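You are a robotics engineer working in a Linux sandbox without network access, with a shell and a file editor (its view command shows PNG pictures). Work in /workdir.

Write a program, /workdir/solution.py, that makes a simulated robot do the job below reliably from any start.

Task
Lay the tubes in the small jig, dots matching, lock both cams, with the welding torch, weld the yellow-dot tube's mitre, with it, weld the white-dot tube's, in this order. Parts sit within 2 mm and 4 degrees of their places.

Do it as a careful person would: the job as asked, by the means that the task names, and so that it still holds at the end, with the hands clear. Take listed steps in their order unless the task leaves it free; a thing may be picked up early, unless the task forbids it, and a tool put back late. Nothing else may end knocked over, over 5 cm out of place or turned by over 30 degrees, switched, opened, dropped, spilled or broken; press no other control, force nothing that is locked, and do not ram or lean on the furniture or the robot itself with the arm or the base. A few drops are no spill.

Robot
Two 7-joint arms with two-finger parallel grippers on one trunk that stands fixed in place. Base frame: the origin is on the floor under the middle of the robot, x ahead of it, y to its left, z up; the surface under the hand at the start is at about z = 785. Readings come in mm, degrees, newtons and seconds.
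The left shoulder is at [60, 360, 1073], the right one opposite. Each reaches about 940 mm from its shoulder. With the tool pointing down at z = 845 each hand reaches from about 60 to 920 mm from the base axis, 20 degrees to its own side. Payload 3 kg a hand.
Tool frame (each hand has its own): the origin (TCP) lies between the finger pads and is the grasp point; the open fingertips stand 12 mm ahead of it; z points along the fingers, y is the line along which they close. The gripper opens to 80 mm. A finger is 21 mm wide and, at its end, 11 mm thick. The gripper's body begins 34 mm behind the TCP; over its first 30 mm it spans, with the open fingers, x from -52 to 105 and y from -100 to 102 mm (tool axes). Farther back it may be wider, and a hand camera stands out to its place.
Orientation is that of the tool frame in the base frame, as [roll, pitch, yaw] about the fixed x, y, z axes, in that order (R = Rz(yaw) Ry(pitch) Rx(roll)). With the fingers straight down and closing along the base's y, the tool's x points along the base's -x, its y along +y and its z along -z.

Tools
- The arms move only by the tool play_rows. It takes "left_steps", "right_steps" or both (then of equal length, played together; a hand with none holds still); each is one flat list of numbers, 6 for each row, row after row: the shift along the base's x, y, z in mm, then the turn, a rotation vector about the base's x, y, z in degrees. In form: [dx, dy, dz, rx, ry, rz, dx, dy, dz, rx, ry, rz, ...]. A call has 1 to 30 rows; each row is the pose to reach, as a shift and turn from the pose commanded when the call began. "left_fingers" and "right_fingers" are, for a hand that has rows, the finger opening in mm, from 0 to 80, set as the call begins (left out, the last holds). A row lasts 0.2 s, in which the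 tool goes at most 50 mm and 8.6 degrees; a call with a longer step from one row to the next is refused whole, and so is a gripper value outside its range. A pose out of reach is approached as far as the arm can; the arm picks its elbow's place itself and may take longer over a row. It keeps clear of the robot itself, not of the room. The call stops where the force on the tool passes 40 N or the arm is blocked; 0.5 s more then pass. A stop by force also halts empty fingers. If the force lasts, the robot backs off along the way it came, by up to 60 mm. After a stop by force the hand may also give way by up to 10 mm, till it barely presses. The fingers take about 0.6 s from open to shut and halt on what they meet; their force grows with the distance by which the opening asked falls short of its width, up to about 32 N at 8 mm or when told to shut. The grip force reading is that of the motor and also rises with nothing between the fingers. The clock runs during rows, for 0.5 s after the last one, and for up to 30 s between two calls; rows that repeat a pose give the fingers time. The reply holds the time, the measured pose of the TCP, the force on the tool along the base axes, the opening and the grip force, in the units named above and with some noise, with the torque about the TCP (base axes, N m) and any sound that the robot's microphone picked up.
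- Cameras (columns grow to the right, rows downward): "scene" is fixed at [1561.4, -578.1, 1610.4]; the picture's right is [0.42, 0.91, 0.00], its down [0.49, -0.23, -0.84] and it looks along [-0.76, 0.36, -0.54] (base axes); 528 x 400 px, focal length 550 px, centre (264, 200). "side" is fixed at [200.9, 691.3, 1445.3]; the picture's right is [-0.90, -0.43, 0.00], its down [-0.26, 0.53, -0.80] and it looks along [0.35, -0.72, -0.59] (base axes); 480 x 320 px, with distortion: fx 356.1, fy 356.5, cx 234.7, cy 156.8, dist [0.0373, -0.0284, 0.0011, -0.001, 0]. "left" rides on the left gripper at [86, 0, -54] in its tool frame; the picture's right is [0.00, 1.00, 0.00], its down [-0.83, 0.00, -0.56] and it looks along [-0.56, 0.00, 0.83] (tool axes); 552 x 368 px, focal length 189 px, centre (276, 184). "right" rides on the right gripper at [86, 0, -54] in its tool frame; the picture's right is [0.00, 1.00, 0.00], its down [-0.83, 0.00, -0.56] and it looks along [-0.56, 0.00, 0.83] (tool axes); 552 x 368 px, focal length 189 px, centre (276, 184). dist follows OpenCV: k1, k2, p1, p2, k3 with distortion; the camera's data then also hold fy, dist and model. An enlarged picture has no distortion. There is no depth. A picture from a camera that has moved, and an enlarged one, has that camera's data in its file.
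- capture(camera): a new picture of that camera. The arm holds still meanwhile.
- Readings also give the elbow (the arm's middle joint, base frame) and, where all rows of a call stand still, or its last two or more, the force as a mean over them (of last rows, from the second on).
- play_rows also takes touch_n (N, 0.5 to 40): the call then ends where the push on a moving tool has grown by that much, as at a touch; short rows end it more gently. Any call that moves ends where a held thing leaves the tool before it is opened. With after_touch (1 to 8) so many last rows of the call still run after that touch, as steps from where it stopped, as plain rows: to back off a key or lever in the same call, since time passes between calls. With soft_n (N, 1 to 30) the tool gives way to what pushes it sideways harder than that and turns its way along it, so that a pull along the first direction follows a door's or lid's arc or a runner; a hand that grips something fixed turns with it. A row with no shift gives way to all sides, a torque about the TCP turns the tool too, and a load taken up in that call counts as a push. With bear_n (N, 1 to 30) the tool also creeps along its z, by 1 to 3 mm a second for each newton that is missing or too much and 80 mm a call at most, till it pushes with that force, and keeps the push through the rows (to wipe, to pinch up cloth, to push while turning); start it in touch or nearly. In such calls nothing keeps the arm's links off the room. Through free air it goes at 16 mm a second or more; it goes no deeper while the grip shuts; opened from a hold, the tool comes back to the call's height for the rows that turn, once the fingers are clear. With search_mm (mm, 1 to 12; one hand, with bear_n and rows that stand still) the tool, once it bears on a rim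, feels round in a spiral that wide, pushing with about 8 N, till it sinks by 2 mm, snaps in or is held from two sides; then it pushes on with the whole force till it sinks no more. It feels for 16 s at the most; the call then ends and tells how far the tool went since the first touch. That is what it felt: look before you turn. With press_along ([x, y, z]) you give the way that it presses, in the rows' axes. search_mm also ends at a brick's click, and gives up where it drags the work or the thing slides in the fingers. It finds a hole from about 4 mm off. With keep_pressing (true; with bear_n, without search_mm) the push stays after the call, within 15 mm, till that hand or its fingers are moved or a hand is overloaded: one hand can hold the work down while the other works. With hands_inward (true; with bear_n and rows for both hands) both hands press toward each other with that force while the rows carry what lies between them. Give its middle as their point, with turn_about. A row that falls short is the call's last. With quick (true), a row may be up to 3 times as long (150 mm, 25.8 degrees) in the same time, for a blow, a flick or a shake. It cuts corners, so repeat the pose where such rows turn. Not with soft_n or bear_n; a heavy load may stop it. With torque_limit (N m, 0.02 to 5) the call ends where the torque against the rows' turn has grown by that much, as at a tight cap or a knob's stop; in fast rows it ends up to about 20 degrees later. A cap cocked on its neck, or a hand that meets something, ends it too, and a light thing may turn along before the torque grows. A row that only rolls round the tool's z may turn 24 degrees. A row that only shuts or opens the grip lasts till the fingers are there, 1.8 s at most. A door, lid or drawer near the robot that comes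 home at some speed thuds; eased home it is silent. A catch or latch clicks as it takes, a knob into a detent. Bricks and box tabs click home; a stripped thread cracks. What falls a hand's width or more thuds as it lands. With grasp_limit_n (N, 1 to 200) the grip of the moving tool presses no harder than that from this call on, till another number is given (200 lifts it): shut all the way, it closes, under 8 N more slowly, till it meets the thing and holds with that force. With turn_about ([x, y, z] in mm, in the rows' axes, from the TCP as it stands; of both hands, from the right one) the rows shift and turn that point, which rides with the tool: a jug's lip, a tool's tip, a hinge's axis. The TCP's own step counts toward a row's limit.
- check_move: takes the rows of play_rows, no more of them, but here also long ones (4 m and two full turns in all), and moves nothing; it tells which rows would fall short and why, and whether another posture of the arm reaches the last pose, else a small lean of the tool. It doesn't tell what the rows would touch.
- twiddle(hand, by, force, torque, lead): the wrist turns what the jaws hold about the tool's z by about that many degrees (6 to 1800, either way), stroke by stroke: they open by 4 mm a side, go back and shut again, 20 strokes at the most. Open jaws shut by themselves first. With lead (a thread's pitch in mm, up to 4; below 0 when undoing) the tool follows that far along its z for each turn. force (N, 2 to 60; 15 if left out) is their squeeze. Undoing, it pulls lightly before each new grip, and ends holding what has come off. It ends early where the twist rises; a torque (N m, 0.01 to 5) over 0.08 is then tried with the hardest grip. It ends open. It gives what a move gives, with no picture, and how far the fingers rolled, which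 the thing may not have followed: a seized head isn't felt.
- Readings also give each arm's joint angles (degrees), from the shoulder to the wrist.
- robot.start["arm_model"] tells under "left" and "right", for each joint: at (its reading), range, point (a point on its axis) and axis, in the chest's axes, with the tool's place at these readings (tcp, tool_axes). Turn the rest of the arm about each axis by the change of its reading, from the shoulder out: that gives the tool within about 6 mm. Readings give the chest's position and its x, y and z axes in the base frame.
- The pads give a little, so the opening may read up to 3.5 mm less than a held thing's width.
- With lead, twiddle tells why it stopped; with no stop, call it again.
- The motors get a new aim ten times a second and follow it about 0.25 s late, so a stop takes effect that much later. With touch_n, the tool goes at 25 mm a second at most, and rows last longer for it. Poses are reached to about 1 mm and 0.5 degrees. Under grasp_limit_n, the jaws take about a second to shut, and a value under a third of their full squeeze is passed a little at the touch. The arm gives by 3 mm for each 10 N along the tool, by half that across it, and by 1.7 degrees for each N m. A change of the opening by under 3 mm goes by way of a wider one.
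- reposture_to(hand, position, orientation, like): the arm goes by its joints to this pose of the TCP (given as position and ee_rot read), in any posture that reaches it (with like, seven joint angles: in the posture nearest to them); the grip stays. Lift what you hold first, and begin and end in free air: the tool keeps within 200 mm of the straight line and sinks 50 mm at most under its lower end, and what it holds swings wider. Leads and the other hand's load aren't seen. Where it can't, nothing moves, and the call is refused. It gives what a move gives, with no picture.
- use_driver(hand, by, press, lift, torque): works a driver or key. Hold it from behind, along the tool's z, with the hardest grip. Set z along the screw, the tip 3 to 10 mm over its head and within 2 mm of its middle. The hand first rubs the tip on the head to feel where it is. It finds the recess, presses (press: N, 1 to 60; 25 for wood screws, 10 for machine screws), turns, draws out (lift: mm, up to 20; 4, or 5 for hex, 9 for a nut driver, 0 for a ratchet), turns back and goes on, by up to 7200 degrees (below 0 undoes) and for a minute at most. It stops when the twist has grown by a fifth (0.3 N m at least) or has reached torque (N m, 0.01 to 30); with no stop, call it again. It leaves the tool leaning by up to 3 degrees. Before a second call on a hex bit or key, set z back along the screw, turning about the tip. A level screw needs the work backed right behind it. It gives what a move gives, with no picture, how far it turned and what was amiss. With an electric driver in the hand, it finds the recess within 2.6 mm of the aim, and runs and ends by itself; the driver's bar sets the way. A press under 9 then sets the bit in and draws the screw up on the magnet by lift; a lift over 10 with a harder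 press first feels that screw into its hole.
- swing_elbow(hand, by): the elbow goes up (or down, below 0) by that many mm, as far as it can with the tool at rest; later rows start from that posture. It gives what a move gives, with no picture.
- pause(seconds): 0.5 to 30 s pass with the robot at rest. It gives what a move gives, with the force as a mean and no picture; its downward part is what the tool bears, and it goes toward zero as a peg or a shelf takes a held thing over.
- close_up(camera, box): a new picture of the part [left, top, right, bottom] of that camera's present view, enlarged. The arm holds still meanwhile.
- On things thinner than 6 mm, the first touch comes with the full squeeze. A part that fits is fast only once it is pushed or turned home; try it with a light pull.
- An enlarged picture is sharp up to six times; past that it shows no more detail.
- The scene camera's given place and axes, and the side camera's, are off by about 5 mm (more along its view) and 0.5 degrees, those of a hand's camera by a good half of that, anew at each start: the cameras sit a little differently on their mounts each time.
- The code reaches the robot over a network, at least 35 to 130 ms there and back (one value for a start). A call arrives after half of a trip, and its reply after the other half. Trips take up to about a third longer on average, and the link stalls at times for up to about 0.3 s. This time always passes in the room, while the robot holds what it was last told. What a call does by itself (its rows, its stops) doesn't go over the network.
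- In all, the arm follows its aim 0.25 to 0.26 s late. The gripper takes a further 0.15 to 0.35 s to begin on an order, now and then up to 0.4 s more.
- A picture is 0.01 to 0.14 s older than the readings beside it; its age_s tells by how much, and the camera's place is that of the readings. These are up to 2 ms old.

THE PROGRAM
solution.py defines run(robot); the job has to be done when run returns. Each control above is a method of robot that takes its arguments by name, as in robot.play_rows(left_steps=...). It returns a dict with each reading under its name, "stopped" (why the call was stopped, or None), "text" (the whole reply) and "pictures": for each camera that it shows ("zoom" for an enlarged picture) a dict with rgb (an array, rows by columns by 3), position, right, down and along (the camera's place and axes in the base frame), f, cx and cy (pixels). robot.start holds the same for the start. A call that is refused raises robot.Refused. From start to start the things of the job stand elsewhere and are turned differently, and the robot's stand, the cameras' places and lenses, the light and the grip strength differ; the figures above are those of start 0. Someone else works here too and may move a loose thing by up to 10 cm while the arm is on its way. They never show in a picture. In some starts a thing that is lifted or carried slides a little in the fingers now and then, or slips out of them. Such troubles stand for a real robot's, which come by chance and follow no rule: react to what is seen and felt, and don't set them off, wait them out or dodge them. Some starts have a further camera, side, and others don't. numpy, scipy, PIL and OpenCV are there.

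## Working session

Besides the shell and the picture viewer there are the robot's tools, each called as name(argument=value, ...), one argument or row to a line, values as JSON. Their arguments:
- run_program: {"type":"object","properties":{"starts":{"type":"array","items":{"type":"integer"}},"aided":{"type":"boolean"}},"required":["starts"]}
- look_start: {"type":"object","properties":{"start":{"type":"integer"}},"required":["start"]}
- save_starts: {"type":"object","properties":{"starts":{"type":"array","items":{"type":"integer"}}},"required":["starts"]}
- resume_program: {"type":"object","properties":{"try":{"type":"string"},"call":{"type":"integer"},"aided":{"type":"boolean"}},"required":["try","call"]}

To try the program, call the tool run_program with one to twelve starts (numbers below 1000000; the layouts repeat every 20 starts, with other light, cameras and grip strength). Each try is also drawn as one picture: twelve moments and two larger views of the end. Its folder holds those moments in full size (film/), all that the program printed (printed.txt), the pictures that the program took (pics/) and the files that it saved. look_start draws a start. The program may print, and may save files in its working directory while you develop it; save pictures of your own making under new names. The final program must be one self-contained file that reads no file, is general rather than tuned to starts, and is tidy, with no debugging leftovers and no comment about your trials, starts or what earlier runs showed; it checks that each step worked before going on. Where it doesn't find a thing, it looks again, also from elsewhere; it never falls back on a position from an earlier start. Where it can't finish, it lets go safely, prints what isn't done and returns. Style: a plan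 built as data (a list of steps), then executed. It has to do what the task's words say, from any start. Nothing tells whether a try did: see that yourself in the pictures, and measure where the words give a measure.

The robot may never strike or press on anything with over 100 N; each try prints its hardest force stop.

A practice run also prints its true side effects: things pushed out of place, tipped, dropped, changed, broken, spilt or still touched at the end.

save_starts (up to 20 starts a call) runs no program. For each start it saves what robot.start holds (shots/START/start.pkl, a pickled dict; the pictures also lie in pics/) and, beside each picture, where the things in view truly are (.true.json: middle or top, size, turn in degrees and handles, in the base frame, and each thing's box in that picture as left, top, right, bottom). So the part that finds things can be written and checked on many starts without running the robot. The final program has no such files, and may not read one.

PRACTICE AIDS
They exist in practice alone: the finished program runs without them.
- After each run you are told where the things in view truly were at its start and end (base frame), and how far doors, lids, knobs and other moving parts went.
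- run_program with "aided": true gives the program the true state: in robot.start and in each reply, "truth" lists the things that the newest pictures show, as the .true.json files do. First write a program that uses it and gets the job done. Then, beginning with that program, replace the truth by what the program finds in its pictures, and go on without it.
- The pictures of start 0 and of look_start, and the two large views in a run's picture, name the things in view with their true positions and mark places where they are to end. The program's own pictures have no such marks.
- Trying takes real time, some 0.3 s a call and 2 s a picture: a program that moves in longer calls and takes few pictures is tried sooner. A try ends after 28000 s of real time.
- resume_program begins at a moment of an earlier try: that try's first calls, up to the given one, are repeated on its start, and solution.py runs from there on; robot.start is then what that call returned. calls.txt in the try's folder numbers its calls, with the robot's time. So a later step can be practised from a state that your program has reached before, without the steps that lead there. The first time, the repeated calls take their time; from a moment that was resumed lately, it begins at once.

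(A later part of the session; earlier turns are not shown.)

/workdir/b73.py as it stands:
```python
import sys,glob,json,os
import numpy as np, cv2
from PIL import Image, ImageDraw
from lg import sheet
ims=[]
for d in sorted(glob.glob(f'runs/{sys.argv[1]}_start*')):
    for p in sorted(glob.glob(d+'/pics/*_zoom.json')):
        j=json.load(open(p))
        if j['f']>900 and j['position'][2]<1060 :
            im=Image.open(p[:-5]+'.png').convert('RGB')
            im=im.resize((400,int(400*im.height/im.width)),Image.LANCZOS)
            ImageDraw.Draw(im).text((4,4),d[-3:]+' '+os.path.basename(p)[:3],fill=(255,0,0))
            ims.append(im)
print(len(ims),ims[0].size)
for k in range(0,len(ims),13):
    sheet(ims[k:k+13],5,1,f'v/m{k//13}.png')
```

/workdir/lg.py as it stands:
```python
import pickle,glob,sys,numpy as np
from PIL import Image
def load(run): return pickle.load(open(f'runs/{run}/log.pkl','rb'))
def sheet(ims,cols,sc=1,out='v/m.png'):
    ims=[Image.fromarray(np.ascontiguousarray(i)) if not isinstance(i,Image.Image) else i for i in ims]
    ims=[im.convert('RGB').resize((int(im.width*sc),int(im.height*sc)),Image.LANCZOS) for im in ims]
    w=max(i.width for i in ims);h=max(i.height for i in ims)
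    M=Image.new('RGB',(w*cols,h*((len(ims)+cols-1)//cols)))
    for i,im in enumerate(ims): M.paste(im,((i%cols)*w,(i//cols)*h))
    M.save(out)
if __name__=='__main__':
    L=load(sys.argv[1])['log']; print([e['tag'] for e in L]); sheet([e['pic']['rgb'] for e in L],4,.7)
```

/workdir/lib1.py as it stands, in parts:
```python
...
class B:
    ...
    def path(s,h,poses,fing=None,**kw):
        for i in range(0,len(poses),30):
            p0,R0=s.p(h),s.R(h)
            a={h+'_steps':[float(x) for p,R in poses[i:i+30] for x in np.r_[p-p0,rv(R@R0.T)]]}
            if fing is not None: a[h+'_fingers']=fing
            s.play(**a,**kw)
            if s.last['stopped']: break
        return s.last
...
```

View /workdir/v/m.png

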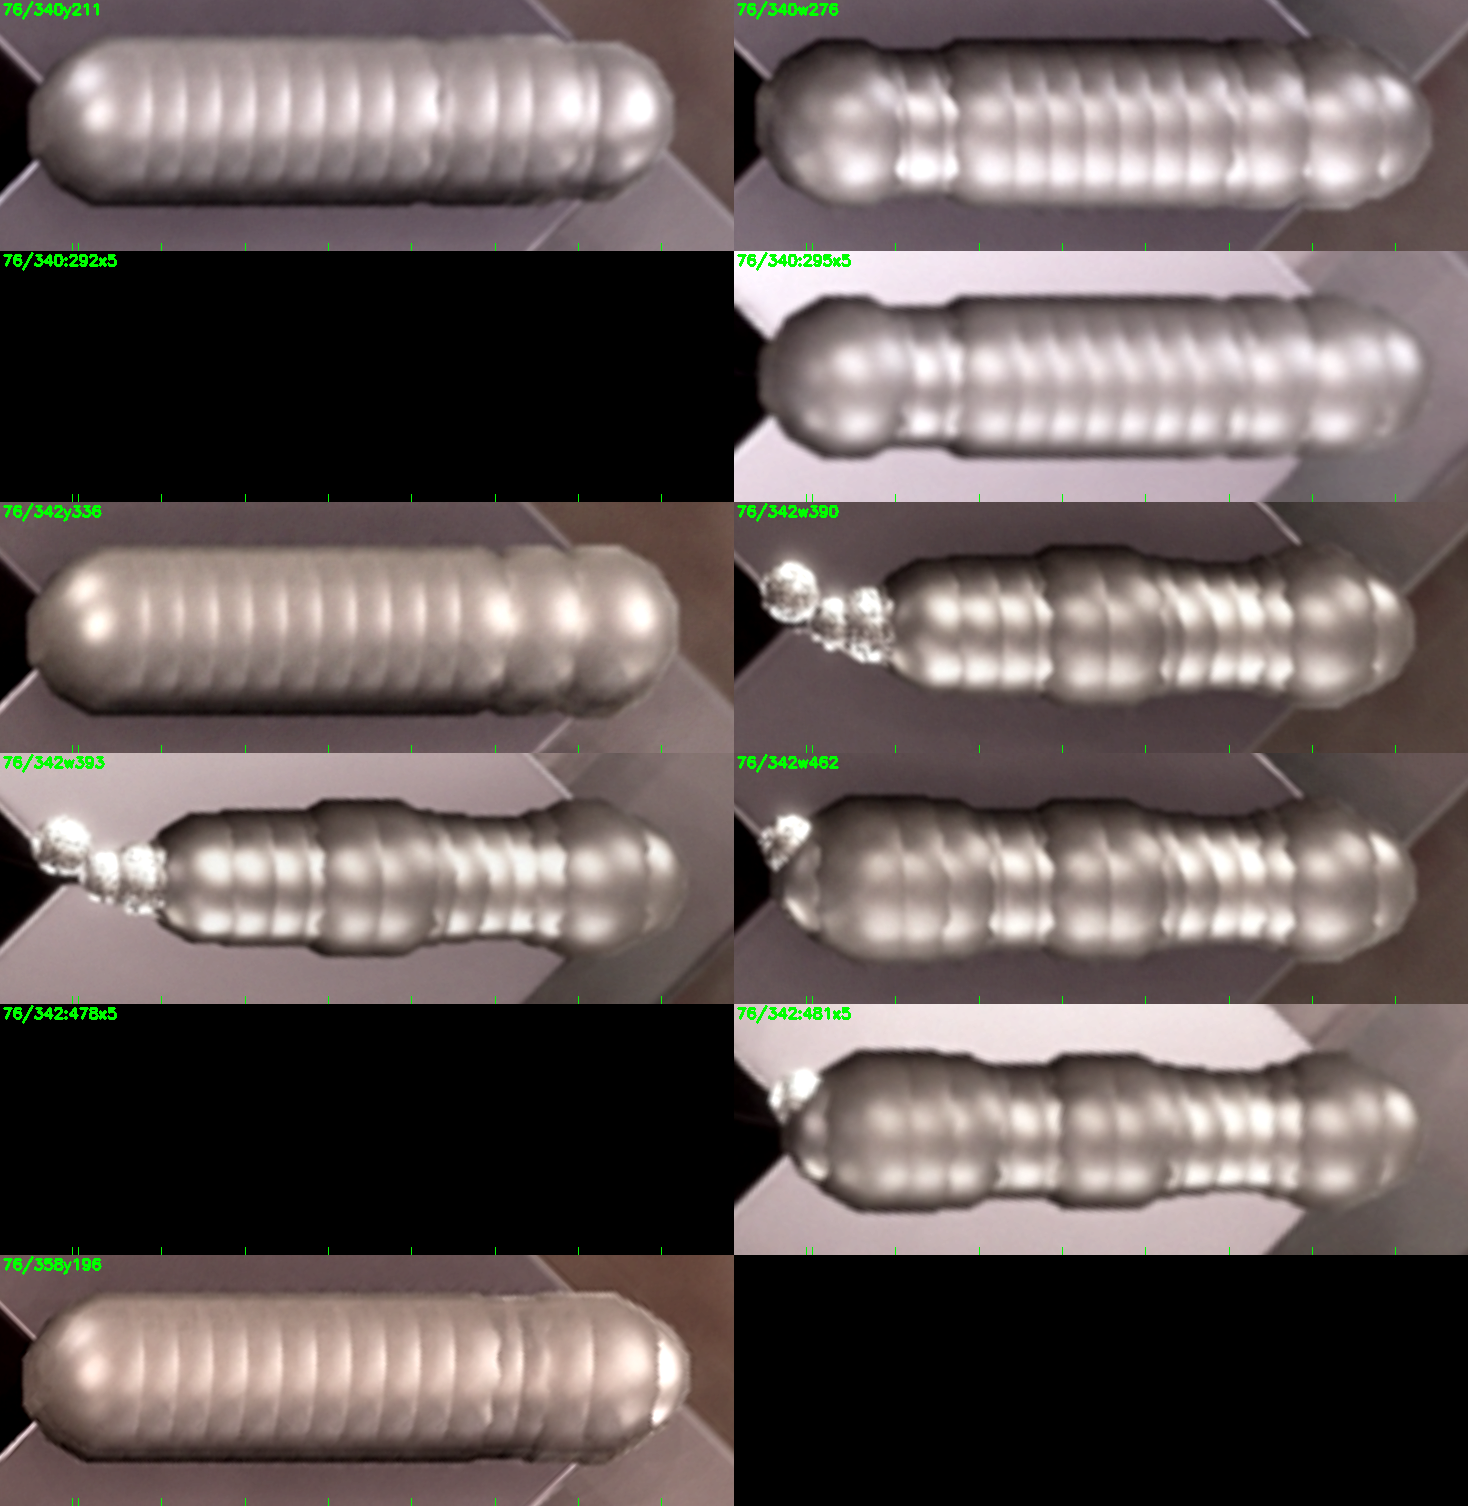

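```bash
cd /workdir; cp main.py solution.py; cmp solution.py old/final_073.py && echo final-file; grep -c "open(\|pickle\|truth" solution.py; grep -l "left the tool" runs/076*/log.txt
```

```text
final-file
0
runs/076_start342/log.txt
```

run_program(
  starts=[360,361,362,363,364,365,366,367,368,369,370,371],
)

```text
start 360: the program ran to its end; ended at 559 s after 301 calls; force stops 0; side effects: none; picture: runs/077_start360/film.png
truly, at the start (base frame, mm): mitred bar middle [576.0, 131.0, 797.0], turned 91.0 degrees; yellow-dot tube middle [558.0, 191.0, 797.0], turned -5.0 degrees; white-dot tube middle [537.0, 298.0, 797.0], turned 149.0 degrees; welding torch middle [583.0, -399.0, 801.0], turned -1.0 degrees; butt joint plate middle [764.0, 340.0, 787.0], turned -90.0 degrees; channel offcut middle [810.0, 106.0, 810.0], turned -92.0 degrees; butt joint plate middle [816.0, 340.0, 787.0], turned -90.0 degrees; white cam lever middle [670.0, 10.0, 811.0], turned to 90.0 degrees (shut 0.0, open 90.0); yellow cam lever middle [560.0, 10.0, 811.0], turned to 90.0 degrees (shut 0.0, open 90.0); channel offcut middle [810.0, 29.0, 810.0], turned -90.0 degrees; torch trigger middle [593.0, -380.0, 801.0], turned to -0.0 degrees (shut 0.0, open 8.0); box section offcut middle [830.0, 542.0, 812.0], turned 0.0 degrees
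truly, at the end (base frame, mm): mitred bar middle [615.0, -138.0, 807.0], turned -90.0 degrees; yellow-dot tube middle [547.0, -80.0, 807.0], turned -90.0 degrees; white-dot tube middle [682.0, -80.0, 807.0], turned -90.0 degrees; welding torch middle [587.0, -400.0, 802.0], turned 2.0 degrees; torch trigger middle [596.0, -380.0, 802.0], turned to -0.0 degrees (shut 0.0, open 8.0); gas nozzle middle [477.0, -527.0, 802.0], turned 2.0 degrees; butt joint plate middle [764.0, 340.0, 787.0], turned -90.0 degrees; box section offcut middle [830.0, 542.0, 812.0], turned 0.0 degrees; butt joint plate middle [816.0, 340.0, 787.0], turned -90.0 degrees
truly, parts that move: white cam lever turns from 0 (shut) to 90 (open) degrees: 90 at the start, 0.4 to 90 on the way, 0.4 at the end; yellow cam lever turns from 0 (shut) to 90 (open) degrees: 90 at the start, 1.2 to 90 on the way, 1.2 at the end; torch trigger turns from 0 (shut) to 8 (open) degrees: -0 at the start, -0 to -0 on the way, -0 at the end; near clamp arm turns from 0 (shut) to 85 (open) degrees: 1.3 at the start, 1.3 to 1.3 on the way, 1.3 at the end; near clamp handle turns from 0 (shut) to 60 (open) degrees: -0 at the start, -0 to -0 on the way, -0 at the end; first ram pusher slides from 0 (shut) to 25 (open) mm: 21.7 at the start, 21.7 to 21.7 on the way, 21.7 at the end
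The job is done.

start 361: the program ran to its end; ended at 557 s after 310 calls; force stops 0; side effects: none; picture: runs/077_start361/film.png
truly, at the start (base frame, mm): mitred bar middle [435.0, 112.0, 797.0], turned -89.0 degrees; yellow-dot tube middle [464.0, 188.0, 797.0], turned -10.0 degrees; white-dot tube middle [350.0, 308.0, 797.0], turned 63.0 degrees; welding torch middle [436.0, -430.0, 800.0], turned -3.0 degrees; near clamp handle middle [851.0, -331.0, 950.0], turned to -0.0 degrees (shut 0.0, open 60.0); near clamp arm middle [819.0, -331.0, 900.0], turned to 1.3 degrees (shut 0.0, open 85.0); torch cable middle [531.0, -333.0, 822.0]; butt joint plate middle [614.0, 340.0, 787.0], turned -90.0 degrees; butt joint plate middle [666.0, 340.0, 787.0], turned -90.0 degrees; near frame rail middle [795.0, -58.0, 869.0], turned -90.0 degrees; angle bracket middle [637.0, -100.0, 804.0], turned -90.0 degrees; fillet base plate middle [620.0, -100.0, 787.0], turned -90.0 degrees; channel offcut middle [660.0, 106.0, 810.0], turned -92.0 degrees; first ram pusher middle [802.0, -516.0, 877.0], slid to 21.7 (shut 0.0, open 25.0); torch trigger middle [447.0, -410.0, 800.0], turned to -0.0 degrees (shut 0.0, open 8.0); rusty washer middle [955.0, -273.0, 851.0], turned -50.0 degrees
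truly, at the end (base frame, mm): mitred bar middle [465.0, -138.0, 807.0], turned -90.0 degrees; yellow-dot tube middle [398.0, -80.0, 807.0], turned -90.0 degrees; white-dot tube middle [532.0, -80.0, 807.0], turned -90.0 degrees; welding torch middle [439.0, -431.0, 800.0], turned -3.0 degrees; torch cable middle [527.0, -338.0, 825.0]; torch trigger middle [449.0, -412.0, 800.0], turned to -0.0 degrees (shut 0.0, open 8.0); butt joint plate middle [614.0, 340.0, 787.0], turned -90.0 degrees; box section offcut middle [680.0, 542.0, 812.0], turned 0.0 degrees; butt joint plate middle [666.0, 340.0, 787.0], turned -90.0 degrees; first ram pusher middle [802.0, -516.0, 877.0], slid to 21.7 (shut 0.0, open 25.0); near clamp arm middle [819.0, -331.0, 900.0], turned to 1.3 degrees (shut 0.0, open 85.0); square tube middle [814.0, 511.0, 865.0], turned 0.0 degrees; near clamp handle middle [851.0, -331.0, 950.0], turned to -0.0 degrees (shut 0.0, open 60.0); square tube middle [817.0, 533.0, 865.0], turned 0.0 degrees; gas nozzle middle [318.0, -547.0, 797.0], turned -3.0 degrees; square tube middle [820.0, 554.0, 865.0], turned 0.0 degrees
truly, parts that move: near clamp handle turns from 0 (shut) to 60 (open) degrees: -0 at the start, -0 to -0 on the way, -0 at the end; near clamp arm turns from 0 (shut) to 85 (open) degrees: 1.3 at the start, 1.3 to 1.3 on the way, 1.3 at the end; first ram pusher slides from 0 (shut) to 25 (open) mm: 21.7 at the start, 21.7 to 21.7 on the way, 21.7 at the end; torch trigger turns from 0 (shut) to 8 (open) degrees: -0 at the start, -0 to -0 on the way, -0 at the end; white cam lever turns from 0 (shut) to 90 (open) degrees: 90 at the start, -0 to 90 on the way, 0 at the end; yellow cam lever turns from 0 (shut) to 90 (open) degrees: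 90 at the start, -0 to 90 on the way, 0 at the end
The job is done.

start 362: the program ran to its end; ended at 631 s after 323 calls; force stops 0; side effects: none; picture: runs/077_start362/film.png
truly, at the start (base frame, mm): mitred bar middle [501.0, 124.0, 797.0], turned 60.0 degrees; yellow-dot tube middle [414.0, 231.0, 797.0], turned -156.0 degrees; white-dot tube middle [556.0, 271.0, 797.0], turned -43.0 degrees; welding torch middle [498.0, -421.0, 801.0], turned -4.0 degrees; near clamp handle middle [901.0, -381.0, 950.0], turned to -0.0 degrees (shut 0.0, open 60.0); near clamp arm middle [869.0, -381.0, 900.0], turned to 1.3 degrees (shut 0.0, open 85.0); angle bracket middle [687.0, -150.0, 804.0], turned -90.0 degrees; torch trigger middle [509.0, -402.0, 802.0], turned to -0.0 degrees (shut 0.0, open 8.0); fillet base plate middle [670.0, -150.0, 787.0], turned -90.0 degrees; butt joint plate middle [664.0, 290.0, 787.0], turned -90.0 degrees; torch cable middle [815.0, -464.0, 850.0]; butt joint plate middle [716.0, 290.0, 787.0], turned -90.0 degrees; near frame rail middle [846.0, -108.0, 869.0], turned -90.0 degrees; white cam lever middle [570.0, -40.0, 811.0], turned to 90.0 degrees (shut 0.0, open 90.0); channel offcut middle [710.0, -21.0, 810.0], turned -90.0 degrees; channel offcut middle [710.0, 56.0, 810.0], turned -92.0 degrees
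truly, at the end (base frame, mm): mitred bar middle [515.0, -188.0, 807.0], turned -90.0 degrees; yellow-dot tube middle [448.0, -130.0, 807.0], turned -90.0 degrees; white-dot tube middle [582.0, -130.0, 807.0], turned -90.0 degrees; welding torch middle [493.0, -429.0, 802.0], turned -2.0 degrees; torch trigger middle [503.0, -409.0, 802.0], turned to -0.0 degrees (shut 0.0, open 8.0); box section offcut middle [730.0, 492.0, 812.0], turned 0.0 degrees; gas nozzle middle [375.0, -549.0, 802.0], turned -2.0 degrees; butt joint plate middle [664.0, 290.0, 787.0], turned -90.0 degrees; torch cable middle [798.0, -461.0, 848.0]; butt joint plate middle [716.0, 290.0, 787.0], turned -90.0 degrees; near clamp arm middle [869.0, -381.0, 900.0], turned to 1.3 degrees (shut 0.0, open 85.0); square tube middle [864.0, 462.0, 865.0], turned 0.0 degrees; square tube middle [867.0, 483.0, 865.0], turned 0.0 degrees; near clamp handle middle [901.0, -381.0, 950.0], turned to -0.0 degrees (shut 0.0, open 60.0); first ram pusher middle [852.0, -566.0, 877.0], slid to 21.7 (shut 0.0, open 25.0); square tube middle [870.0, 504.0, 865.0], turned 0.0 degrees
truly, parts that move: near clamp handle turns from 0 (shut) to 60 (open) degrees: -0 at the start, -0 to -0 on the way, -0 at the end; near clamp arm turns from 0 (shut) to 85 (open) degrees: 1.3 at the start, 1.3 to 1.3 on the way, 1.3 at the end; torch trigger turns from 0 (shut) to 8 (open) degrees: -0 at the start, -0 to -0 on the way, -0 at the end; white cam lever turns from 0 (shut) to 90 (open) degrees: 90 at the start, -0 to 90 on the way, 0 at the end; yellow cam lever turns from 0 (shut) to 90 (open) degrees: 90 at the start, -0 to 90 on the way, 0 at the end; first ram pusher slides from 0 (shut) to 25 (open) mm: 21.7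 at the start, 21.7 to 21.7 on the way, 21.7 at the end
The job is done.

start 363: the program ran to its end; ended at 522 s after 297 calls; force stops 0; side effects: none; picture: runs/077_start363/film.png
truly, at the start (base frame, mm): mitred bar middle [680.0, 133.0, 797.0], turned -114.0 degrees; yellow-dot tube middle [576.0, 53.0, 797.0], turned -177.0 degrees; white-dot tube middle [631.0, 307.0, 797.0], turned -77.0 degrees; welding torch middle [641.0, -416.0, 801.0], turned -4.0 degrees; torch trigger middle [652.0, -396.0, 802.0], turned to -0.0 degrees (shut 0.0, open 8.0); yellow cam lever middle [610.0, -40.0, 811.0], turned to 90.0 degrees (shut 0.0, open 90.0); white cam lever middle [720.0, -40.0, 811.0], turned to 90.0 degrees (shut 0.0, open 90.0); angle bracket middle [837.0, -150.0, 804.0], turned -90.0 degrees; fillet base plate middle [820.0, -150.0, 787.0], turned -90.0 degrees; channel offcut middle [860.0, -21.0, 810.0], turned -90.0 degrees; butt joint plate middle [814.0, 290.0, 787.0], turned -90.0 degrees; gas nozzle middle [519.0, -531.0, 800.0], turned -4.0 degrees
truly, at the end (base frame, mm): mitred bar middle [665.0, -188.0, 807.0], turned -90.0 degrees; yellow-dot tube middle [598.0, -130.0, 807.0], turned -90.0 degrees; white-dot tube middle [732.0, -130.0, 807.0], turned -90.0 degrees; welding torch middle [643.0, -415.0, 802.0], turned -2.0 degrees; gas nozzle middle [525.0, -535.0, 801.0], turned -2.0 degrees; torch trigger middle [654.0, -396.0, 802.0], turned to -0.0 degrees (shut 0.0, open 8.0); butt joint plate middle [814.0, 290.0, 787.0], turned -90.0 degrees; box section offcut middle [880.0, 492.0, 812.0], turned 0.0 degrees; butt joint plate middle [866.0, 290.0, 787.0], turned -90.0 degrees
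truly, parts that move: torch trigger turns from 0 (shut) to 8 (open) degrees: -0 at the start, -0 to -0 on the way, -0 at the end; yellow cam lever turns from 0 (shut) to 90 (open) degrees: 90 at the start, -0 to 90 on the way, -0 at the end; white cam lever turns from 0 (shut) to 90 (open) degrees: 90 at the start, -0 to 90 on the way, 0 at the end; near clamp arm turns from 0 (shut) to 85 (open) degrees: 1.3 at the start, 1.3 to 1.3 on the way, 1.3 at the end; near clamp handle turns from 0 (shut) to 60 (open) degrees: -0 at the start, -0 to -0 on the way, -0 at the end; first ram pusher slides from 0 (shut) to 25 (open) mm: 21.7 at the start, 21.7 to 21.7 on the way, 21.7 at the end
The job is done.

start 364: the program ran to its end; ended at 586 s after 350 calls; force stops 0; side effects: none; picture: runs/077_start364/film.png
truly, at the start (base frame, mm): mitred bar middle [610.0, 421.0, 797.0], turned -41.0 degrees; yellow-dot tube middle [625.0, 266.0, 797.0], turned 2.0 degrees; white-dot tube middle [672.0, 313.0, 797.0], turned -2.0 degrees; welding torch middle [644.0, -360.0, 801.0], turned -6.0 degrees; yellow cam lever middle [610.0, 60.0, 811.0], turned to 90.0 degrees (shut 0.0, open 90.0); white cam lever middle [720.0, 60.0, 811.0], turned to 90.0 degrees (shut 0.0, open 90.0)
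truly, at the end (base frame, mm): mitred bar middle [665.0, -88.0, 807.0], turned -90.0 degrees; yellow-dot tube middle [597.0, -30.0, 807.0], turned -90.0 degrees; white-dot tube middle [732.0, -30.0, 807.0], turned -90.0 degrees; welding torch middle [644.0, -361.0, 798.0], turned -8.0 degrees; gas nozzle middle [513.0, -466.0, 795.0], turned -8.0 degrees; torch trigger middle [657.0, -343.0, 800.0], turned to -0.0 degrees (shut 0.0, open 8.0); torch cable middle [693.0, -305.0, 823.0]; butt joint plate middle [814.0, 390.0, 787.0], turned -90.0 degrees; butt joint plate middle [866.0, 390.0, 787.0], turned -90.0 degrees; box section offcut middle [880.0, 592.0, 812.0], turned 0.0 degrees; yellow cam lever middle [598.0, 72.0, 811.0], turned to 0.0 degrees (shut 0.0, open 90.0)
truly, parts that move: yellow cam lever turns from 0 (shut) to 90 (open) degrees: 90 at the start, -0 to 90 on the way, 0 at the end; white cam lever turns from 0 (shut) to 90 (open) degrees: 90 at the start, -0 to 90 on the way, -0 at the end; torch trigger turns from 0 (shut) to 8 (open) degrees: -0 at the start, -0 to -0 on the way, -0 at the end; near clamp arm turns from 0 (shut) to 85 (open) degrees: 1.3 at the start, 1.3 to 1.3 on the way, 1.3 at the end; near clamp handle turns from 0 (shut) to 60 (open) degrees: -0 at the start, -0 to -0 on the way, -0 at the end; first ram pusher slides from 0 (shut) to 25 (open) mm: 21.7 at the start, 21.7 to 21.7 on the way, 21.7 at the end
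The job is done.

start 365: the program ran to its end; ended at 606 s after 327 calls; force stops 0; side effects: none; picture: runs/077_start365/film.png
truly, at the start (base frame, mm): mitred bar middle [549.0, 204.0, 797.0], turned 66.0 degrees; yellow-dot tube middle [653.0, 379.0, 797.0], turned 34.0 degrees; white-dot tube middle [515.0, 375.0, 797.0], turned -80.0 degrees; welding torch middle [592.0, -313.0, 801.0], turned -2.0 degrees; yellow cam lever middle [560.0, 60.0, 811.0], turned to 90.0 degrees (shut 0.0, open 90.0); white cam lever middle [670.0, 60.0, 811.0], turned to 90.0 degrees (shut 0.0, open 90.0); torch trigger middle [603.0, -294.0, 802.0], turned to -0.0 degrees (shut 0.0, open 8.0); angle bracket middle [787.0, -50.0, 804.0], turned -90.0 degrees; fillet base plate middle [770.0, -50.0, 787.0], turned -90.0 degrees; butt joint plate middle [764.0, 390.0, 787.0], turned -90.0 degrees
truly, at the end (base frame, mm): mitred bar middle [615.0, -88.0, 807.0], turned -90.0 degrees; yellow-dot tube middle [548.0, -30.0, 807.0], turned -90.0 degrees; white-dot tube middle [682.0, -30.0, 807.0], turned -90.0 degrees; welding torch middle [593.0, -314.0, 802.0], turned -1.0 degrees; gas nozzle middle [476.0, -434.0, 802.0], turned -1.0 degrees; torch trigger middle [603.0, -294.0, 802.0], turned to -0.0 degrees (shut 0.0, open 8.0); butt joint plate middle [764.0, 390.0, 787.0], turned -90.0 degrees; butt joint plate middle [816.0, 390.0, 787.0], turned -90.0 degrees; box section offcut middle [830.0, 592.0, 812.0], turned 0.0 degrees; tube offcut middle [838.0, -620.0, 800.0], turned -35.0 degrees; torch cable middle [918.0, -374.0, 852.0]; yellow cam lever middle [547.0, 72.0, 811.0], turned to -0.0 degrees (shut 0.0, open 90.0); first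 ram pusher middle [952.0, -466.0, 877.0], slid to 21.7 (shut 0.0, open 25.0)
truly, parts that move: yellow cam lever turns from 0 (shut) to 90 (open) degrees: 90 at the start, -0 to 90 on the way, -0 at the end; white cam lever turns from 0 (shut) to 90 (open) degrees: 90 at the start, 2.2 to 90 on the way, 2.2 at the end; torch trigger turns from 0 (shut) to 8 (open) degrees: -0 at the start, -0 to -0 on the way, -0 at the end; near clamp arm turns from 0 (shut) to 85 (open) degrees: 1.3 at the start, 1.3 to 1.3 on the way, 1.3 at the end; first ram pusher slides from 0 (shut) to 25 (open) mm: 21.7 at the start, 21.7 to 21.7 on the way, 21.7 at the end; near clamp handle turns from 0 (shut) to 60 (open) degrees: -0 at the start, -0 to -0 on the way, -0 at the end
The job is done.

start 366: the program ran to its end; ended at 490 s after 264 calls; force stops 0; side effects: none; picture: runs/077_start366/film.png
truly, at the start (base frame, mm): mitred bar middle [616.0, 75.0, 797.0], turned -74.0 degrees; yellow-dot tube middle [667.0, 166.0, 797.0], turned 17.0 degrees; white-dot tube middle [632.0, 292.0, 797.0], turned -43.0 degrees; welding torch middle [627.0, -468.0, 801.0], turned 0.0 degrees; yellow cam lever middle [610.0, -40.0, 811.0], turned to 90.0 degrees (shut 0.0, open 90.0); white cam lever middle [720.0, -40.0, 811.0], turned to 90.0 degrees (shut 0.0, open 90.0); torch trigger middle [636.0, -448.0, 802.0], turned to -0.0 degrees (shut 0.0, open 8.0); angle bracket middle [837.0, -150.0, 804.0], turned -90.0 degrees; fillet base plate middle [820.0, -150.0, 787.0], turned -90.0 degrees; butt joint plate middle [814.0, 290.0, 787.0], turned -90.0 degrees; channel offcut middle [860.0, 56.0, 810.0], turned -92.0 degrees; butt joint plate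 middle [866.0, 290.0, 787.0], turned -90.0 degrees; channel offcut middle [860.0, -21.0, 810.0], turned -90.0 degrees
truly, at the end (base frame, mm): mitred bar middle [665.0, -188.0, 807.0], turned -90.0 degrees; yellow-dot tube middle [597.0, -130.0, 807.0], turned -90.0 degrees; white-dot tube middle [732.0, -130.0, 807.0], turned -90.0 degrees; welding torch middle [632.0, -470.0, 802.0], turned 4.0 degrees; torch trigger middle [640.0, -449.0, 802.0], turned to -0.0 degrees (shut 0.0, open 8.0); gas nozzle middle [527.0, -601.0, 802.0], turned 4.0 degrees; butt joint plate middle [814.0, 290.0, 787.0], turned -90.0 degrees; box section offcut middle [880.0, 492.0, 812.0], turned 0.0 degrees; butt joint plate middle [866.0, 290.0, 787.0], turned -90.0 degrees
truly, parts that move: yellow cam lever turns from 0 (shut) to 90 (open) degrees: 90 at the start, 0.7 to 90 on the way, 0.7 at the end; white cam lever turns from 0 (shut) to 90 (open) degrees: 90 at the start, -0 to 90 on the way, 0 at the end; torch trigger turns from 0 (shut) to 8 (open) degrees: -0 at the start, -0 to -0 on the way, -0 at the end; near clamp arm turns from 0 (shut) to 85 (open) degrees: 1.3 at the start, 1.3 to 1.3 on the way, 1.3 at the end; near clamp handle turns from 0 (shut) to 60 (open) degrees: -0 at the start, -0 to -0 on the way, -0 at the end; first ram pusher slides from 0 (shut) to 25 (open) mm: 21.7 at the start, 21.7 to 21.7 on the way, 21.7 at the end
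The job is done.

start 367: the program ran to its end; ended at 509 s after 285 calls; force stops 0; side effects: none; picture: runs/077_start367/film.png
truly, at the start (base frame, mm): mitred bar middle [545.0, 144.0, 797.0], turned -84.0 degrees; yellow-dot tube middle [637.0, 219.0, 797.0], turned 172.0 degrees; white-dot tube middle [525.0, 377.0, 797.0], turned 81.0 degrees; welding torch middle [531.0, -414.0, 802.0], turned 1.0 degrees; butt joint plate middle [714.0, 340.0, 787.0], turned -90.0 degrees; butt joint plate middle [766.0, 340.0, 787.0], turned -90.0 degrees; channel offcut middle [760.0, 106.0, 810.0], turned -92.0 degrees; yellow cam lever middle [510.0, 10.0, 811.0], turned to 90.0 degrees (shut 0.0, open 90.0); box section offcut middle [780.0, 542.0, 812.0], turned 0.0 degrees; white cam lever middle [620.0, 10.0, 811.0], turned to 90.0 degrees (shut 0.0, open 90.0); channel offcut middle [760.0, 29.0, 810.0], turned -90.0 degrees; torch trigger middle [540.0, -394.0, 802.0], turned to -0.0 degrees (shut 0.0, open 8.0); angle bracket middle [737.0, -100.0, 804.0], turned -90.0 degrees; square tube middle [914.0, 511.0, 865.0], turned 0.0 degrees; fillet base plate middle [720.0, -100.0, 787.0], turned -90.0 degrees; square tube middle [917.0, 533.0, 865.0], turned 0.0 degrees
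truly, at the end (base frame, mm): mitred bar middle [565.0, -137.0, 807.0], turned -90.0 degrees; yellow-dot tube middle [498.0, -80.0, 807.0], turned -90.0 degrees; white-dot tube middle [632.0, -80.0, 807.0], turned -90.0 degrees; welding torch middle [536.0, -416.0, 802.0], turned 4.0 degrees; torch trigger middle [544.0, -395.0, 802.0], turned to -0.0 degrees (shut 0.0, open 8.0); gas nozzle middle [431.0, -547.0, 802.0], turned 4.0 degrees; butt joint plate middle [714.0, 340.0, 787.0], turned -90.0 degrees; box section offcut middle [780.0, 542.0, 812.0], turned 0.0 degrees; butt joint plate middle [766.0, 340.0, 787.0], turned -90.0 degrees; torch cable middle [882.0, -370.0, 858.0]; first ram pusher middle [902.0, -516.0, 877.0], slid to 21.7 (shut 0.0, open 25.0); tube offcut middle [788.0, -670.0, 800.0], turned -35.0 degrees; near clamp arm middle [919.0, -331.0, 900.0], turned to 1.3 degrees (shut 0.0, open 85.0); square tube middle [914.0, 511.0, 865.0], turned 0.0 degrees; square tube middle [917.0, 533.0, 865.0], turned 0.0 degrees; near clamp handle middle [951.0, -331.0, 950.0], turned to -0.0 degrees (shut 0.0, open 60.0)
truly, parts that move: yellow cam lever turns from 0 (shut) to 90 (open) degrees: 90 at the start, 0.5 to 90 on the way, 0.5 at the end; white cam lever turns from 0 (shut) to 90 (open) degrees: 90 at the start, -0 to 90 on the way, 0 at the end; torch trigger turns from 0 (shut) to 8 (open) degrees: -0 at the start, -0 to -0 on the way, -0 at the end; near clamp arm turns from 0 (shut) to 85 (open) degrees: 1.3 at the start, 1.3 to 1.3 on the way, 1.3 at the end; first ram pusher slides from 0 (shut) to 25 (open) mm: 21.7 at the start, 21.7 to 21.7 on the way, 21.7 at the end; near clamp handle turns from 0 (shut) to 60 (open) degrees: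 -0 at the start, -0 to -0 on the way, -0 at the end
The job is done.

start 368: the program ran to its end; ended at 543 s after 313 calls; force stops 0; side effects: none; picture: runs/077_start368/film.png
truly, at the start (base frame, mm): mitred bar middle [509.0, 140.0, 797.0], turned 88.0 degrees; yellow-dot tube middle [496.0, 240.0, 797.0], turned -28.0 degrees; white-dot tube middle [570.0, 345.0, 797.0], turned -3.0 degrees; welding torch middle [541.0, -394.0, 801.0], turned -2.0 degrees; angle bracket middle [737.0, -100.0, 804.0], turned -90.0 degrees; fillet base plate middle [720.0, -100.0, 787.0], turned -90.0 degrees; white cam lever middle [620.0, 10.0, 811.0], turned to 90.0 degrees (shut 0.0, open 90.0); near frame rail middle [895.0, -58.0, 869.0], turned -90.0 degrees; channel offcut middle [760.0, 29.0, 810.0], turned -90.0 degrees; near clamp handle middle [951.0, -331.0, 950.0], turned to -0.0 degrees (shut 0.0, open 60.0); yellow cam lever middle [510.0, 10.0, 811.0], turned to 90.0 degrees (shut 0.0, open 90.0); near clamp arm middle [919.0, -331.0, 900.0], turned to 1.3 degrees (shut 0.0, open 85.0); torch trigger middle [551.0, -374.0, 802.0], turned to -0.0 degrees (shut 0.0, open 8.0); channel offcut middle [760.0, 106.0, 810.0], turned -92.0 degrees; butt joint plate middle [714.0, 340.0, 787.0], turned -90.0 degrees; torch cable middle [884.0, -402.0, 855.0]
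truly, at the end (base frame, mm): mitred bar middle [565.0, -138.0, 807.0], turned -90.0 degrees; yellow-dot tube middle [498.0, -80.0, 807.0], turned -90.0 degrees; white-dot tube middle [632.0, -80.0, 807.0], turned -90.0 degrees; welding torch middle [543.0, -394.0, 802.0], turned 1.0 degrees; torch trigger middle [552.0, -374.0, 802.0], turned to -0.0 degrees (shut 0.0, open 8.0); gas nozzle middle [431.0, -519.0, 801.0], turned 1.0 degrees; butt joint plate middle [714.0, 340.0, 787.0], turned -90.0 degrees; box section offcut middle [780.0, 542.0, 812.0], turned 0.0 degrees; butt joint plate middle [766.0, 340.0, 787.0], turned -90.0 degrees; torch cable middle [872.0, -386.0, 853.0]; first ram pusher middle [902.0, -516.0, 877.0], slid to 21.7 (shut 0.0, open 25.0); near clamp arm middle [919.0, -331.0, 900.0], turned to 1.3 degrees (shut 0.0, open 85.0); tube offcut middle [788.0, -670.0, 800.0], turned -35.0 degrees; square tube middle [914.0, 511.0, 865.0], turned 0.0 degrees; square tube middle [917.0, 533.0, 865.0], turned 0.0 degrees; near clamp handle middle [951.0, -331.0, 950.0], turned to -0.0 degrees (shut 0.0, open 60.0)
truly, parts that move: white cam lever turns from 0 (shut) to 90 (open) degrees: 90 at the start, 1.1 to 90 on the way, 1.1 at the end; near clamp handle turns from 0 (shut) to 60 (open) degrees: -0 at the start, -0 to -0 on the way, -0 at the end; yellow cam lever turns from 0 (shut) to 90 (open) degrees: 90 at the start, 0.6 to 90 on the way, 0.6 at the end; near clamp arm turns from 0 (shut) to 85 (open) degrees: 1.3 at the start, 1.3 to 1.3 on the way, 1.3 at the end; torch trigger turns from 0 (shut) to 8 (open) degrees: -0 at the start, -0 to -0 on the way, -0 at the end; first ram pusher slides from 0 (shut) to 25 (open) mm: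 21.7 at the start, 21.7 to 21.7 on the way, 21.7 at the end
The job is done.

start 369: the program ran to its end; ended at 772 s after 439 calls; force stops 0; side effects: none; picture: runs/077_start369/film.png
truly, at the start (base frame, mm): mitred bar middle [649.0, 206.0, 797.0], turned -90.0 degrees; yellow-dot tube middle [624.0, 283.0, 797.0], turned -11.0 degrees; white-dot tube middle [627.0, 400.0, 797.0], turned 8.0 degrees; welding torch middle [643.0, -355.0, 801.0], turned -5.0 degrees; torch cable middle [717.0, -277.0, 824.0]; torch trigger middle [655.0, -336.0, 801.0], turned to -0.0 degrees (shut 0.0, open 8.0); angle bracket middle [837.0, -50.0, 804.0], turned -90.0 degrees; fillet base plate middle [820.0, -50.0, 787.0], turned -90.0 degrees; white cam lever middle [720.0, 60.0, 811.0], turned to 90.0 degrees (shut 0.0, open 90.0); yellow cam lever middle [610.0, 60.0, 811.0], turned to 90.0 degrees (shut 0.0, open 90.0); near clamp arm middle [1019.0, -281.0, 900.0], turned to 1.3 degrees (shut 0.0, open 85.0); near clamp handle middle [1051.0, -281.0, 950.0], turned to -0.0 degrees (shut 0.0, open 60.0); butt joint plate middle [814.0, 390.0, 787.0], turned -90.0 degrees
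truly, at the end (base frame, mm): mitred bar middle [665.0, -88.0, 807.0], turned -90.0 degrees; yellow-dot tube middle [597.0, -30.0, 807.0], turned -90.0 degrees; white-dot tube middle [732.0, -30.0, 807.0], turned -90.0 degrees; welding torch middle [640.0, -365.0, 802.0], turned -3.0 degrees; gas nozzle middle [516.0, -479.0, 806.0], turned -3.0 degrees; torch trigger middle [651.0, -347.0, 803.0], turned to -0.0 degrees (shut 0.0, open 8.0); torch cable middle [744.0, -269.0, 821.0]; butt joint plate middle [814.0, 390.0, 787.0], turned -90.0 degrees; butt joint plate middle [866.0, 390.0, 787.0], turned -90.0 degrees; box section offcut middle [880.0, 592.0, 812.0], turned 0.0 degrees; yellow cam lever middle [598.0, 72.0, 811.0], turned to 0.2 degrees (shut 0.0, open 90.0)
truly, parts that move: torch trigger turns from 0 (shut) to 8 (open) degrees: -0 at the start, -0 to -0 on the way, -0 at the end; white cam lever turns from 0 (shut) to 90 (open) degrees: 90 at the start, 0.9 to 90 on the way, 0.9 at the end; yellow cam lever turns from 0 (shut) to 90 (open) degrees: 90 at the start, 0.2 to 90 on the way, 0.2 at the end; near clamp arm turns from 0 (shut) to 85 (open) degrees: 1.3 at the start, 1.3 to 1.3 on the way, 1.3 at the end; near clamp handle turns from 0 (shut) to 60 (open) degrees: -0 at the start, -0 to -0 on the way, -0 at the end; first ram pusher slides from 0 (shut) to 25 (open) mm: 21.7 at the start, 21.7 to 21.7 on the way, 21.7 at the end
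The job is done.

start 370: the program ran to its end; ended at 504 s after 281 calls; force stops 0; side effects: none; picture: runs/077_start370/film.png
truly, at the start (base frame, mm): mitred bar middle [603.0, 272.0, 797.0], turned 104.0 degrees; yellow-dot tube middle [582.0, 437.0, 797.0], turned -164.0 degrees; white-dot tube middle [591.0, 357.0, 797.0], turned -170.0 degrees; welding torch middle [631.0, -312.0, 802.0], turned 3.0 degrees; torch trigger middle [640.0, -292.0, 802.0], turned to -0.0 degrees (shut 0.0, open 8.0); yellow cam lever middle [610.0, 110.0, 811.0], turned to 90.0 degrees (shut 0.0, open 90.0); white cam lever middle [720.0, 110.0, 811.0], turned to 90.0 degrees (shut 0.0, open 90.0)
truly, at the end (base frame, mm): mitred bar middle [665.0, -38.0, 807.0], turned -90.0 degrees; yellow-dot tube middle [598.0, 20.0, 807.0], turned -90.0 degrees; white-dot tube middle [732.0, 20.0, 807.0], turned -90.0 degrees; welding torch middle [631.0, -316.0, 802.0], turned 7.0 degrees; gas nozzle middle [532.0, -452.0, 802.0], turned 7.0 degrees; torch trigger middle [638.0, -295.0, 802.0], turned to -0.0 degrees (shut 0.0, open 8.0); butt joint plate middle [814.0, 440.0, 787.0], turned -90.0 degrees; yellow cam lever middle [598.0, 122.0, 811.0], turned to 0.0 degrees (shut 0.0, open 90.0); butt joint plate middle [866.0, 440.0, 787.0], turned -90.0 degrees; white cam lever middle [732.0, 122.0, 811.0], turned to 1.1 degrees (shut 0.0, open 90.0); earth magnet middle [540.0, -813.0, 816.0], turned -90.0 degrees; wire speed dial middle [766.0, -824.0, 1004.0], turned to 120.0 degrees (shut 0.0, open 240.0)
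truly, parts that move: torch trigger turns from 0 (shut) to 8 (open) degrees: -0 at the start, -0 to -0 on the way, -0 at the end; yellow cam lever turns from 0 (shut) to 90 (open) degrees: 90 at the start, -0 to 90 on the way, 0 at the end; white cam lever turns from 0 (shut) to 90 (open) degrees: 90 at the start, 1.1 to 90 on the way, 1.1 at the end; near clamp arm turns from 0 (shut) to 85 (open) degrees: 1.3 at the start, 1.3 to 1.3 on the way, 1.3 at the end; wire speed dial turns from 0 (shut) to 240 (open) degrees: 120 at the start, 120 to 120 on the way, 120 at the end; near clamp handle turns from 0 (shut) to 60 (open) degrees: -0 at the start, -0 to -0 on the way, -0 at the end; first ram pusher slides from 0 (shut) to 25 (open) mm: 21.7 at the start, 21.7 to 21.7 on the way, 21.7 at the end
The job is done.

start 371: the program ran to its end; ended at 776 s after 405 calls; force stops 0; side effects: none; picture: runs/077_start371/film.png
truly, at the start (base frame, mm): mitred bar middle [487.0, 61.0, 797.0], turned -85.0 degrees; yellow-dot tube middle [488.0, 260.0, 797.0], turned 162.0 degrees; white-dot tube middle [457.0, 171.0, 797.0], turned -161.0 degrees; welding torch middle [478.0, -424.0, 802.0], turned 1.0 degrees; torch trigger middle [487.0, -404.0, 802.0], turned to -0.0 degrees (shut 0.0, open 8.0); angle bracket middle [687.0, -150.0, 804.0], turned -90.0 degrees; near clamp arm middle [869.0, -381.0, 900.0], turned to 1.3 degrees (shut 0.0, open 85.0); near clamp handle middle [901.0, -381.0, 950.0], turned to -0.0 degrees (shut 0.0, open 60.0); fillet base plate middle [670.0, -150.0, 787.0], turned -90.0 degrees; butt joint plate middle [664.0, 290.0, 787.0], turned -90.0 degrees; torch cable middle [816.0, -479.0, 852.0];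 white cam lever middle [570.0, -40.0, 811.0], turned to 90.0 degrees (shut 0.0, open 90.0); near frame rail middle [846.0, -108.0, 869.0], turned -90.0 degrees; butt joint plate middle [716.0, 290.0, 787.0], turned -90.0 degrees; yellow cam lever middle [460.0, -40.0, 811.0], turned to 90.0 degrees (shut 0.0, open 90.0); channel offcut middle [710.0, -21.0, 810.0], turned -90.0 degrees
truly, at the end (base frame, mm): mitred bar middle [515.0, -188.0, 807.0], turned -90.0 degrees; yellow-dot tube middle [448.0, -130.0, 807.0], turned -90.0 degrees; white-dot tube middle [582.0, -130.0, 807.0], turned -90.0 degrees; welding torch middle [477.0, -426.0, 802.0], turned 2.0 degrees; torch trigger middle [486.0, -406.0, 802.0], turned to -0.0 degrees (shut 0.0, open 8.0); box section offcut middle [730.0, 492.0, 812.0], turned 0.0 degrees; gas nozzle middle [368.0, -554.0, 802.0], turned 2.0 degrees; butt joint plate middle [664.0, 290.0, 787.0], turned -90.0 degrees; torch cable middle [811.0, -474.0, 852.0]; butt joint plate middle [716.0, 290.0, 787.0], turned -90.0 degrees; near clamp arm middle [869.0, -381.0, 900.0], turned to 1.3 degrees (shut 0.0, open 85.0); square tube middle [864.0, 462.0, 865.0], turned 0.0 degrees; near clamp handle middle [901.0, -381.0, 950.0], turned to -0.0 degrees (shut 0.0, open 60.0); first ram pusher middle [852.0, -566.0, 877.0], slid to 21.7 (shut 0.0, open 25.0); square tube middle [867.0, 483.0, 865.0], turned 0.0 degrees; square tube middle [870.0, 504.0, 865.0], turned 0.0 degrees
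truly, parts that move: torch trigger turns from 0 (shut) to 8 (open) degrees: -0 at the start, -0 to -0 on the way, -0 at the end; near clamp arm turns from 0 (shut) to 85 (open) degrees: 1.3 at the start, 1.3 to 1.3 on the way, 1.3 at the end; near clamp handle turns from 0 (shut) to 60 (open) degrees: -0 at the start, -0 to -0 on the way, -0 at the end; white cam lever turns from 0 (shut) to 90 (open) degrees: 90 at the start, 0.1 to 90 on the way, 0.1 at the end; yellow cam lever turns from 0 (shut) to 90 (open) degrees: 90 at the start, -0 to 90 on the way, -0 at the end; first ram pusher slides from 0 (shut) to 25 (open) mm: 21.7 at the start, 21.7 to 21.7 on the way, 21.7 at the end
The job is done.
```

```bash
cd /workdir; python b73.py 077; cat > seq.py <<'E'
import sys,glob,json,os
import numpy as np
for d in sorted(glob.glob('runs/'+sys.argv[1])):
    out=[]
    for p in sorted(glob.glob(d+'/pics/*_zoom.json')):
        j=json.load(open(p)); x,y,z=j['position']; f=j['f']; n=os.path.basename(p)[:3]
        kind='BEAD' if f>900 and z<1020 else 'torch?' if f<330 and y<-200 else 'tip' if j['along'][2]>-0.75 else 'part'
        out.append(kind+n)
    print(d[-3:],*out)
E
python seq.py '077*'; echo; python seq.py '073*'
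```

```text
25 (400, 266)
360 part005 part040 tip044 part048 torch?197 tip224 tip227 BEAD272 tip290 tip294 BEAD332 torch?344
361 part005 torch?023 part056 tip060 part064 tip214 tip217 BEAD257 tip286 tip289 BEAD340 torch?352
362 part005 part040 tip044 part048 part097 tip101 part105 part130 tip134 part137 torch?220 tip258 tip261 BEAD291 tip320 tip323 BEAD355 torch?367
363 part005 part038 tip042 part046 part083 tip086 part090 torch?178 tip216 tip219 BEAD252 tip293 tip296 BEAD325 torch?337
364 part005 torch?023 part056 tip060 part064 part128 tip131 part135 tip236 tip239 BEAD294 tip335 tip338 BEAD383 torch?395
365 part004 part038 tip042 part046 part058 tip062 part066 part080 tip083 part087 part106 tip110 part113 torch?220 tip257 tip260 BEAD293 tip322 tip325 BEAD357 torch?369
366 part005 part039 tip043 part047 torch?160 tip201 tip204 BEAD234 tip252 tip255 BEAD291 torch?303
367 part005 part038 tip042 part046 torch?166 tip204 tip208 BEAD247 tip265 tip268 BEAD313 torch?326
368 part004 part038 tip042 part046 torch?188 tip226 tip229 BEAD268 tip297 tip300 BEAD342 torch?354
369 part005 torch?023 part057 tip061 part065 part086 tip089 part093 part137 tip141 part144 part156 tip159 part163 tip282 tip285 BEAD323 tip364 tip367 BEAD410 tip450 tip453 BEAD475 torch?487
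370 part004 part038 tip042 part046 torch?173 tip211 tip215 BEAD248 tip266 tip269 BEAD307 torch?320
371 part005 part038 tip042 part046 part147 tip150 part154 part162 tip165 part169 part188 tip191 part194 part206 tip209 part212 part231 tip234 part238 torch?301 tip337 tip341 BEAD372 tip401 tip404 BEAD439 torch?451

320 part005 part038 tip042 part046 torch?163 tip190 tip193 BEAD235 tip253 tip257 BEAD292 torch?305
321 part004 torch?022 part055 tip059 part063 tip240 tip243 BEAD279 tip342 tip346 BEAD381 torch?393
322 part004 part038 tip042 part046 torch?162 tip189 tip192 BEAD228 tip258 tip261 BEAD290 torch?303
324 part004 torch?022 part056 tip060 part064 tip187 tip190 BEAD220 tip261 tip264 BEAD294 torch?306
325 part004 part038 tip042 part046 torch?201 tip239 tip242 BEAD284 tip313 tip316 BEAD358 torch?370
327 part005 part038 tip042 part046 part070 tip074 part078 part092 tip096 part099 torch?211 tip238 tip241 BEAD270 tip300 tip303 BEAD332 torch?344
328 part005 part038 tip042 part046 torch?163 tip190 tip193 BEAD223 tip241 tip244 BEAD283 torch?295
329 part004 torch?023 part056 tip060 part064 tip190 tip194 BEAD233 tip274 tip277 BEAD316 torch?329
332 part005 part039 tip043 part047 torch?166 tip216 tip219 BEAD259 tip288 tip291 BEAD339 torch?352
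334 part005 part038 tip042 part046 torch?169 tip207 tip211 BEAD256 tip274 tip278 BEAD316 torch?329
336 part004 part037 tip041 part045 torch?158 tip185 tip188 BEAD213 BEAD217 tip246 tip249 BEAD275 tip293 tip296 BEAD332 torch?344
339 part004 part038 tip042 part046 part112 tip115 part119 torch?183 tip209 tip212 BEAD255 tip273 tip276 BEAD308 torch?320
```

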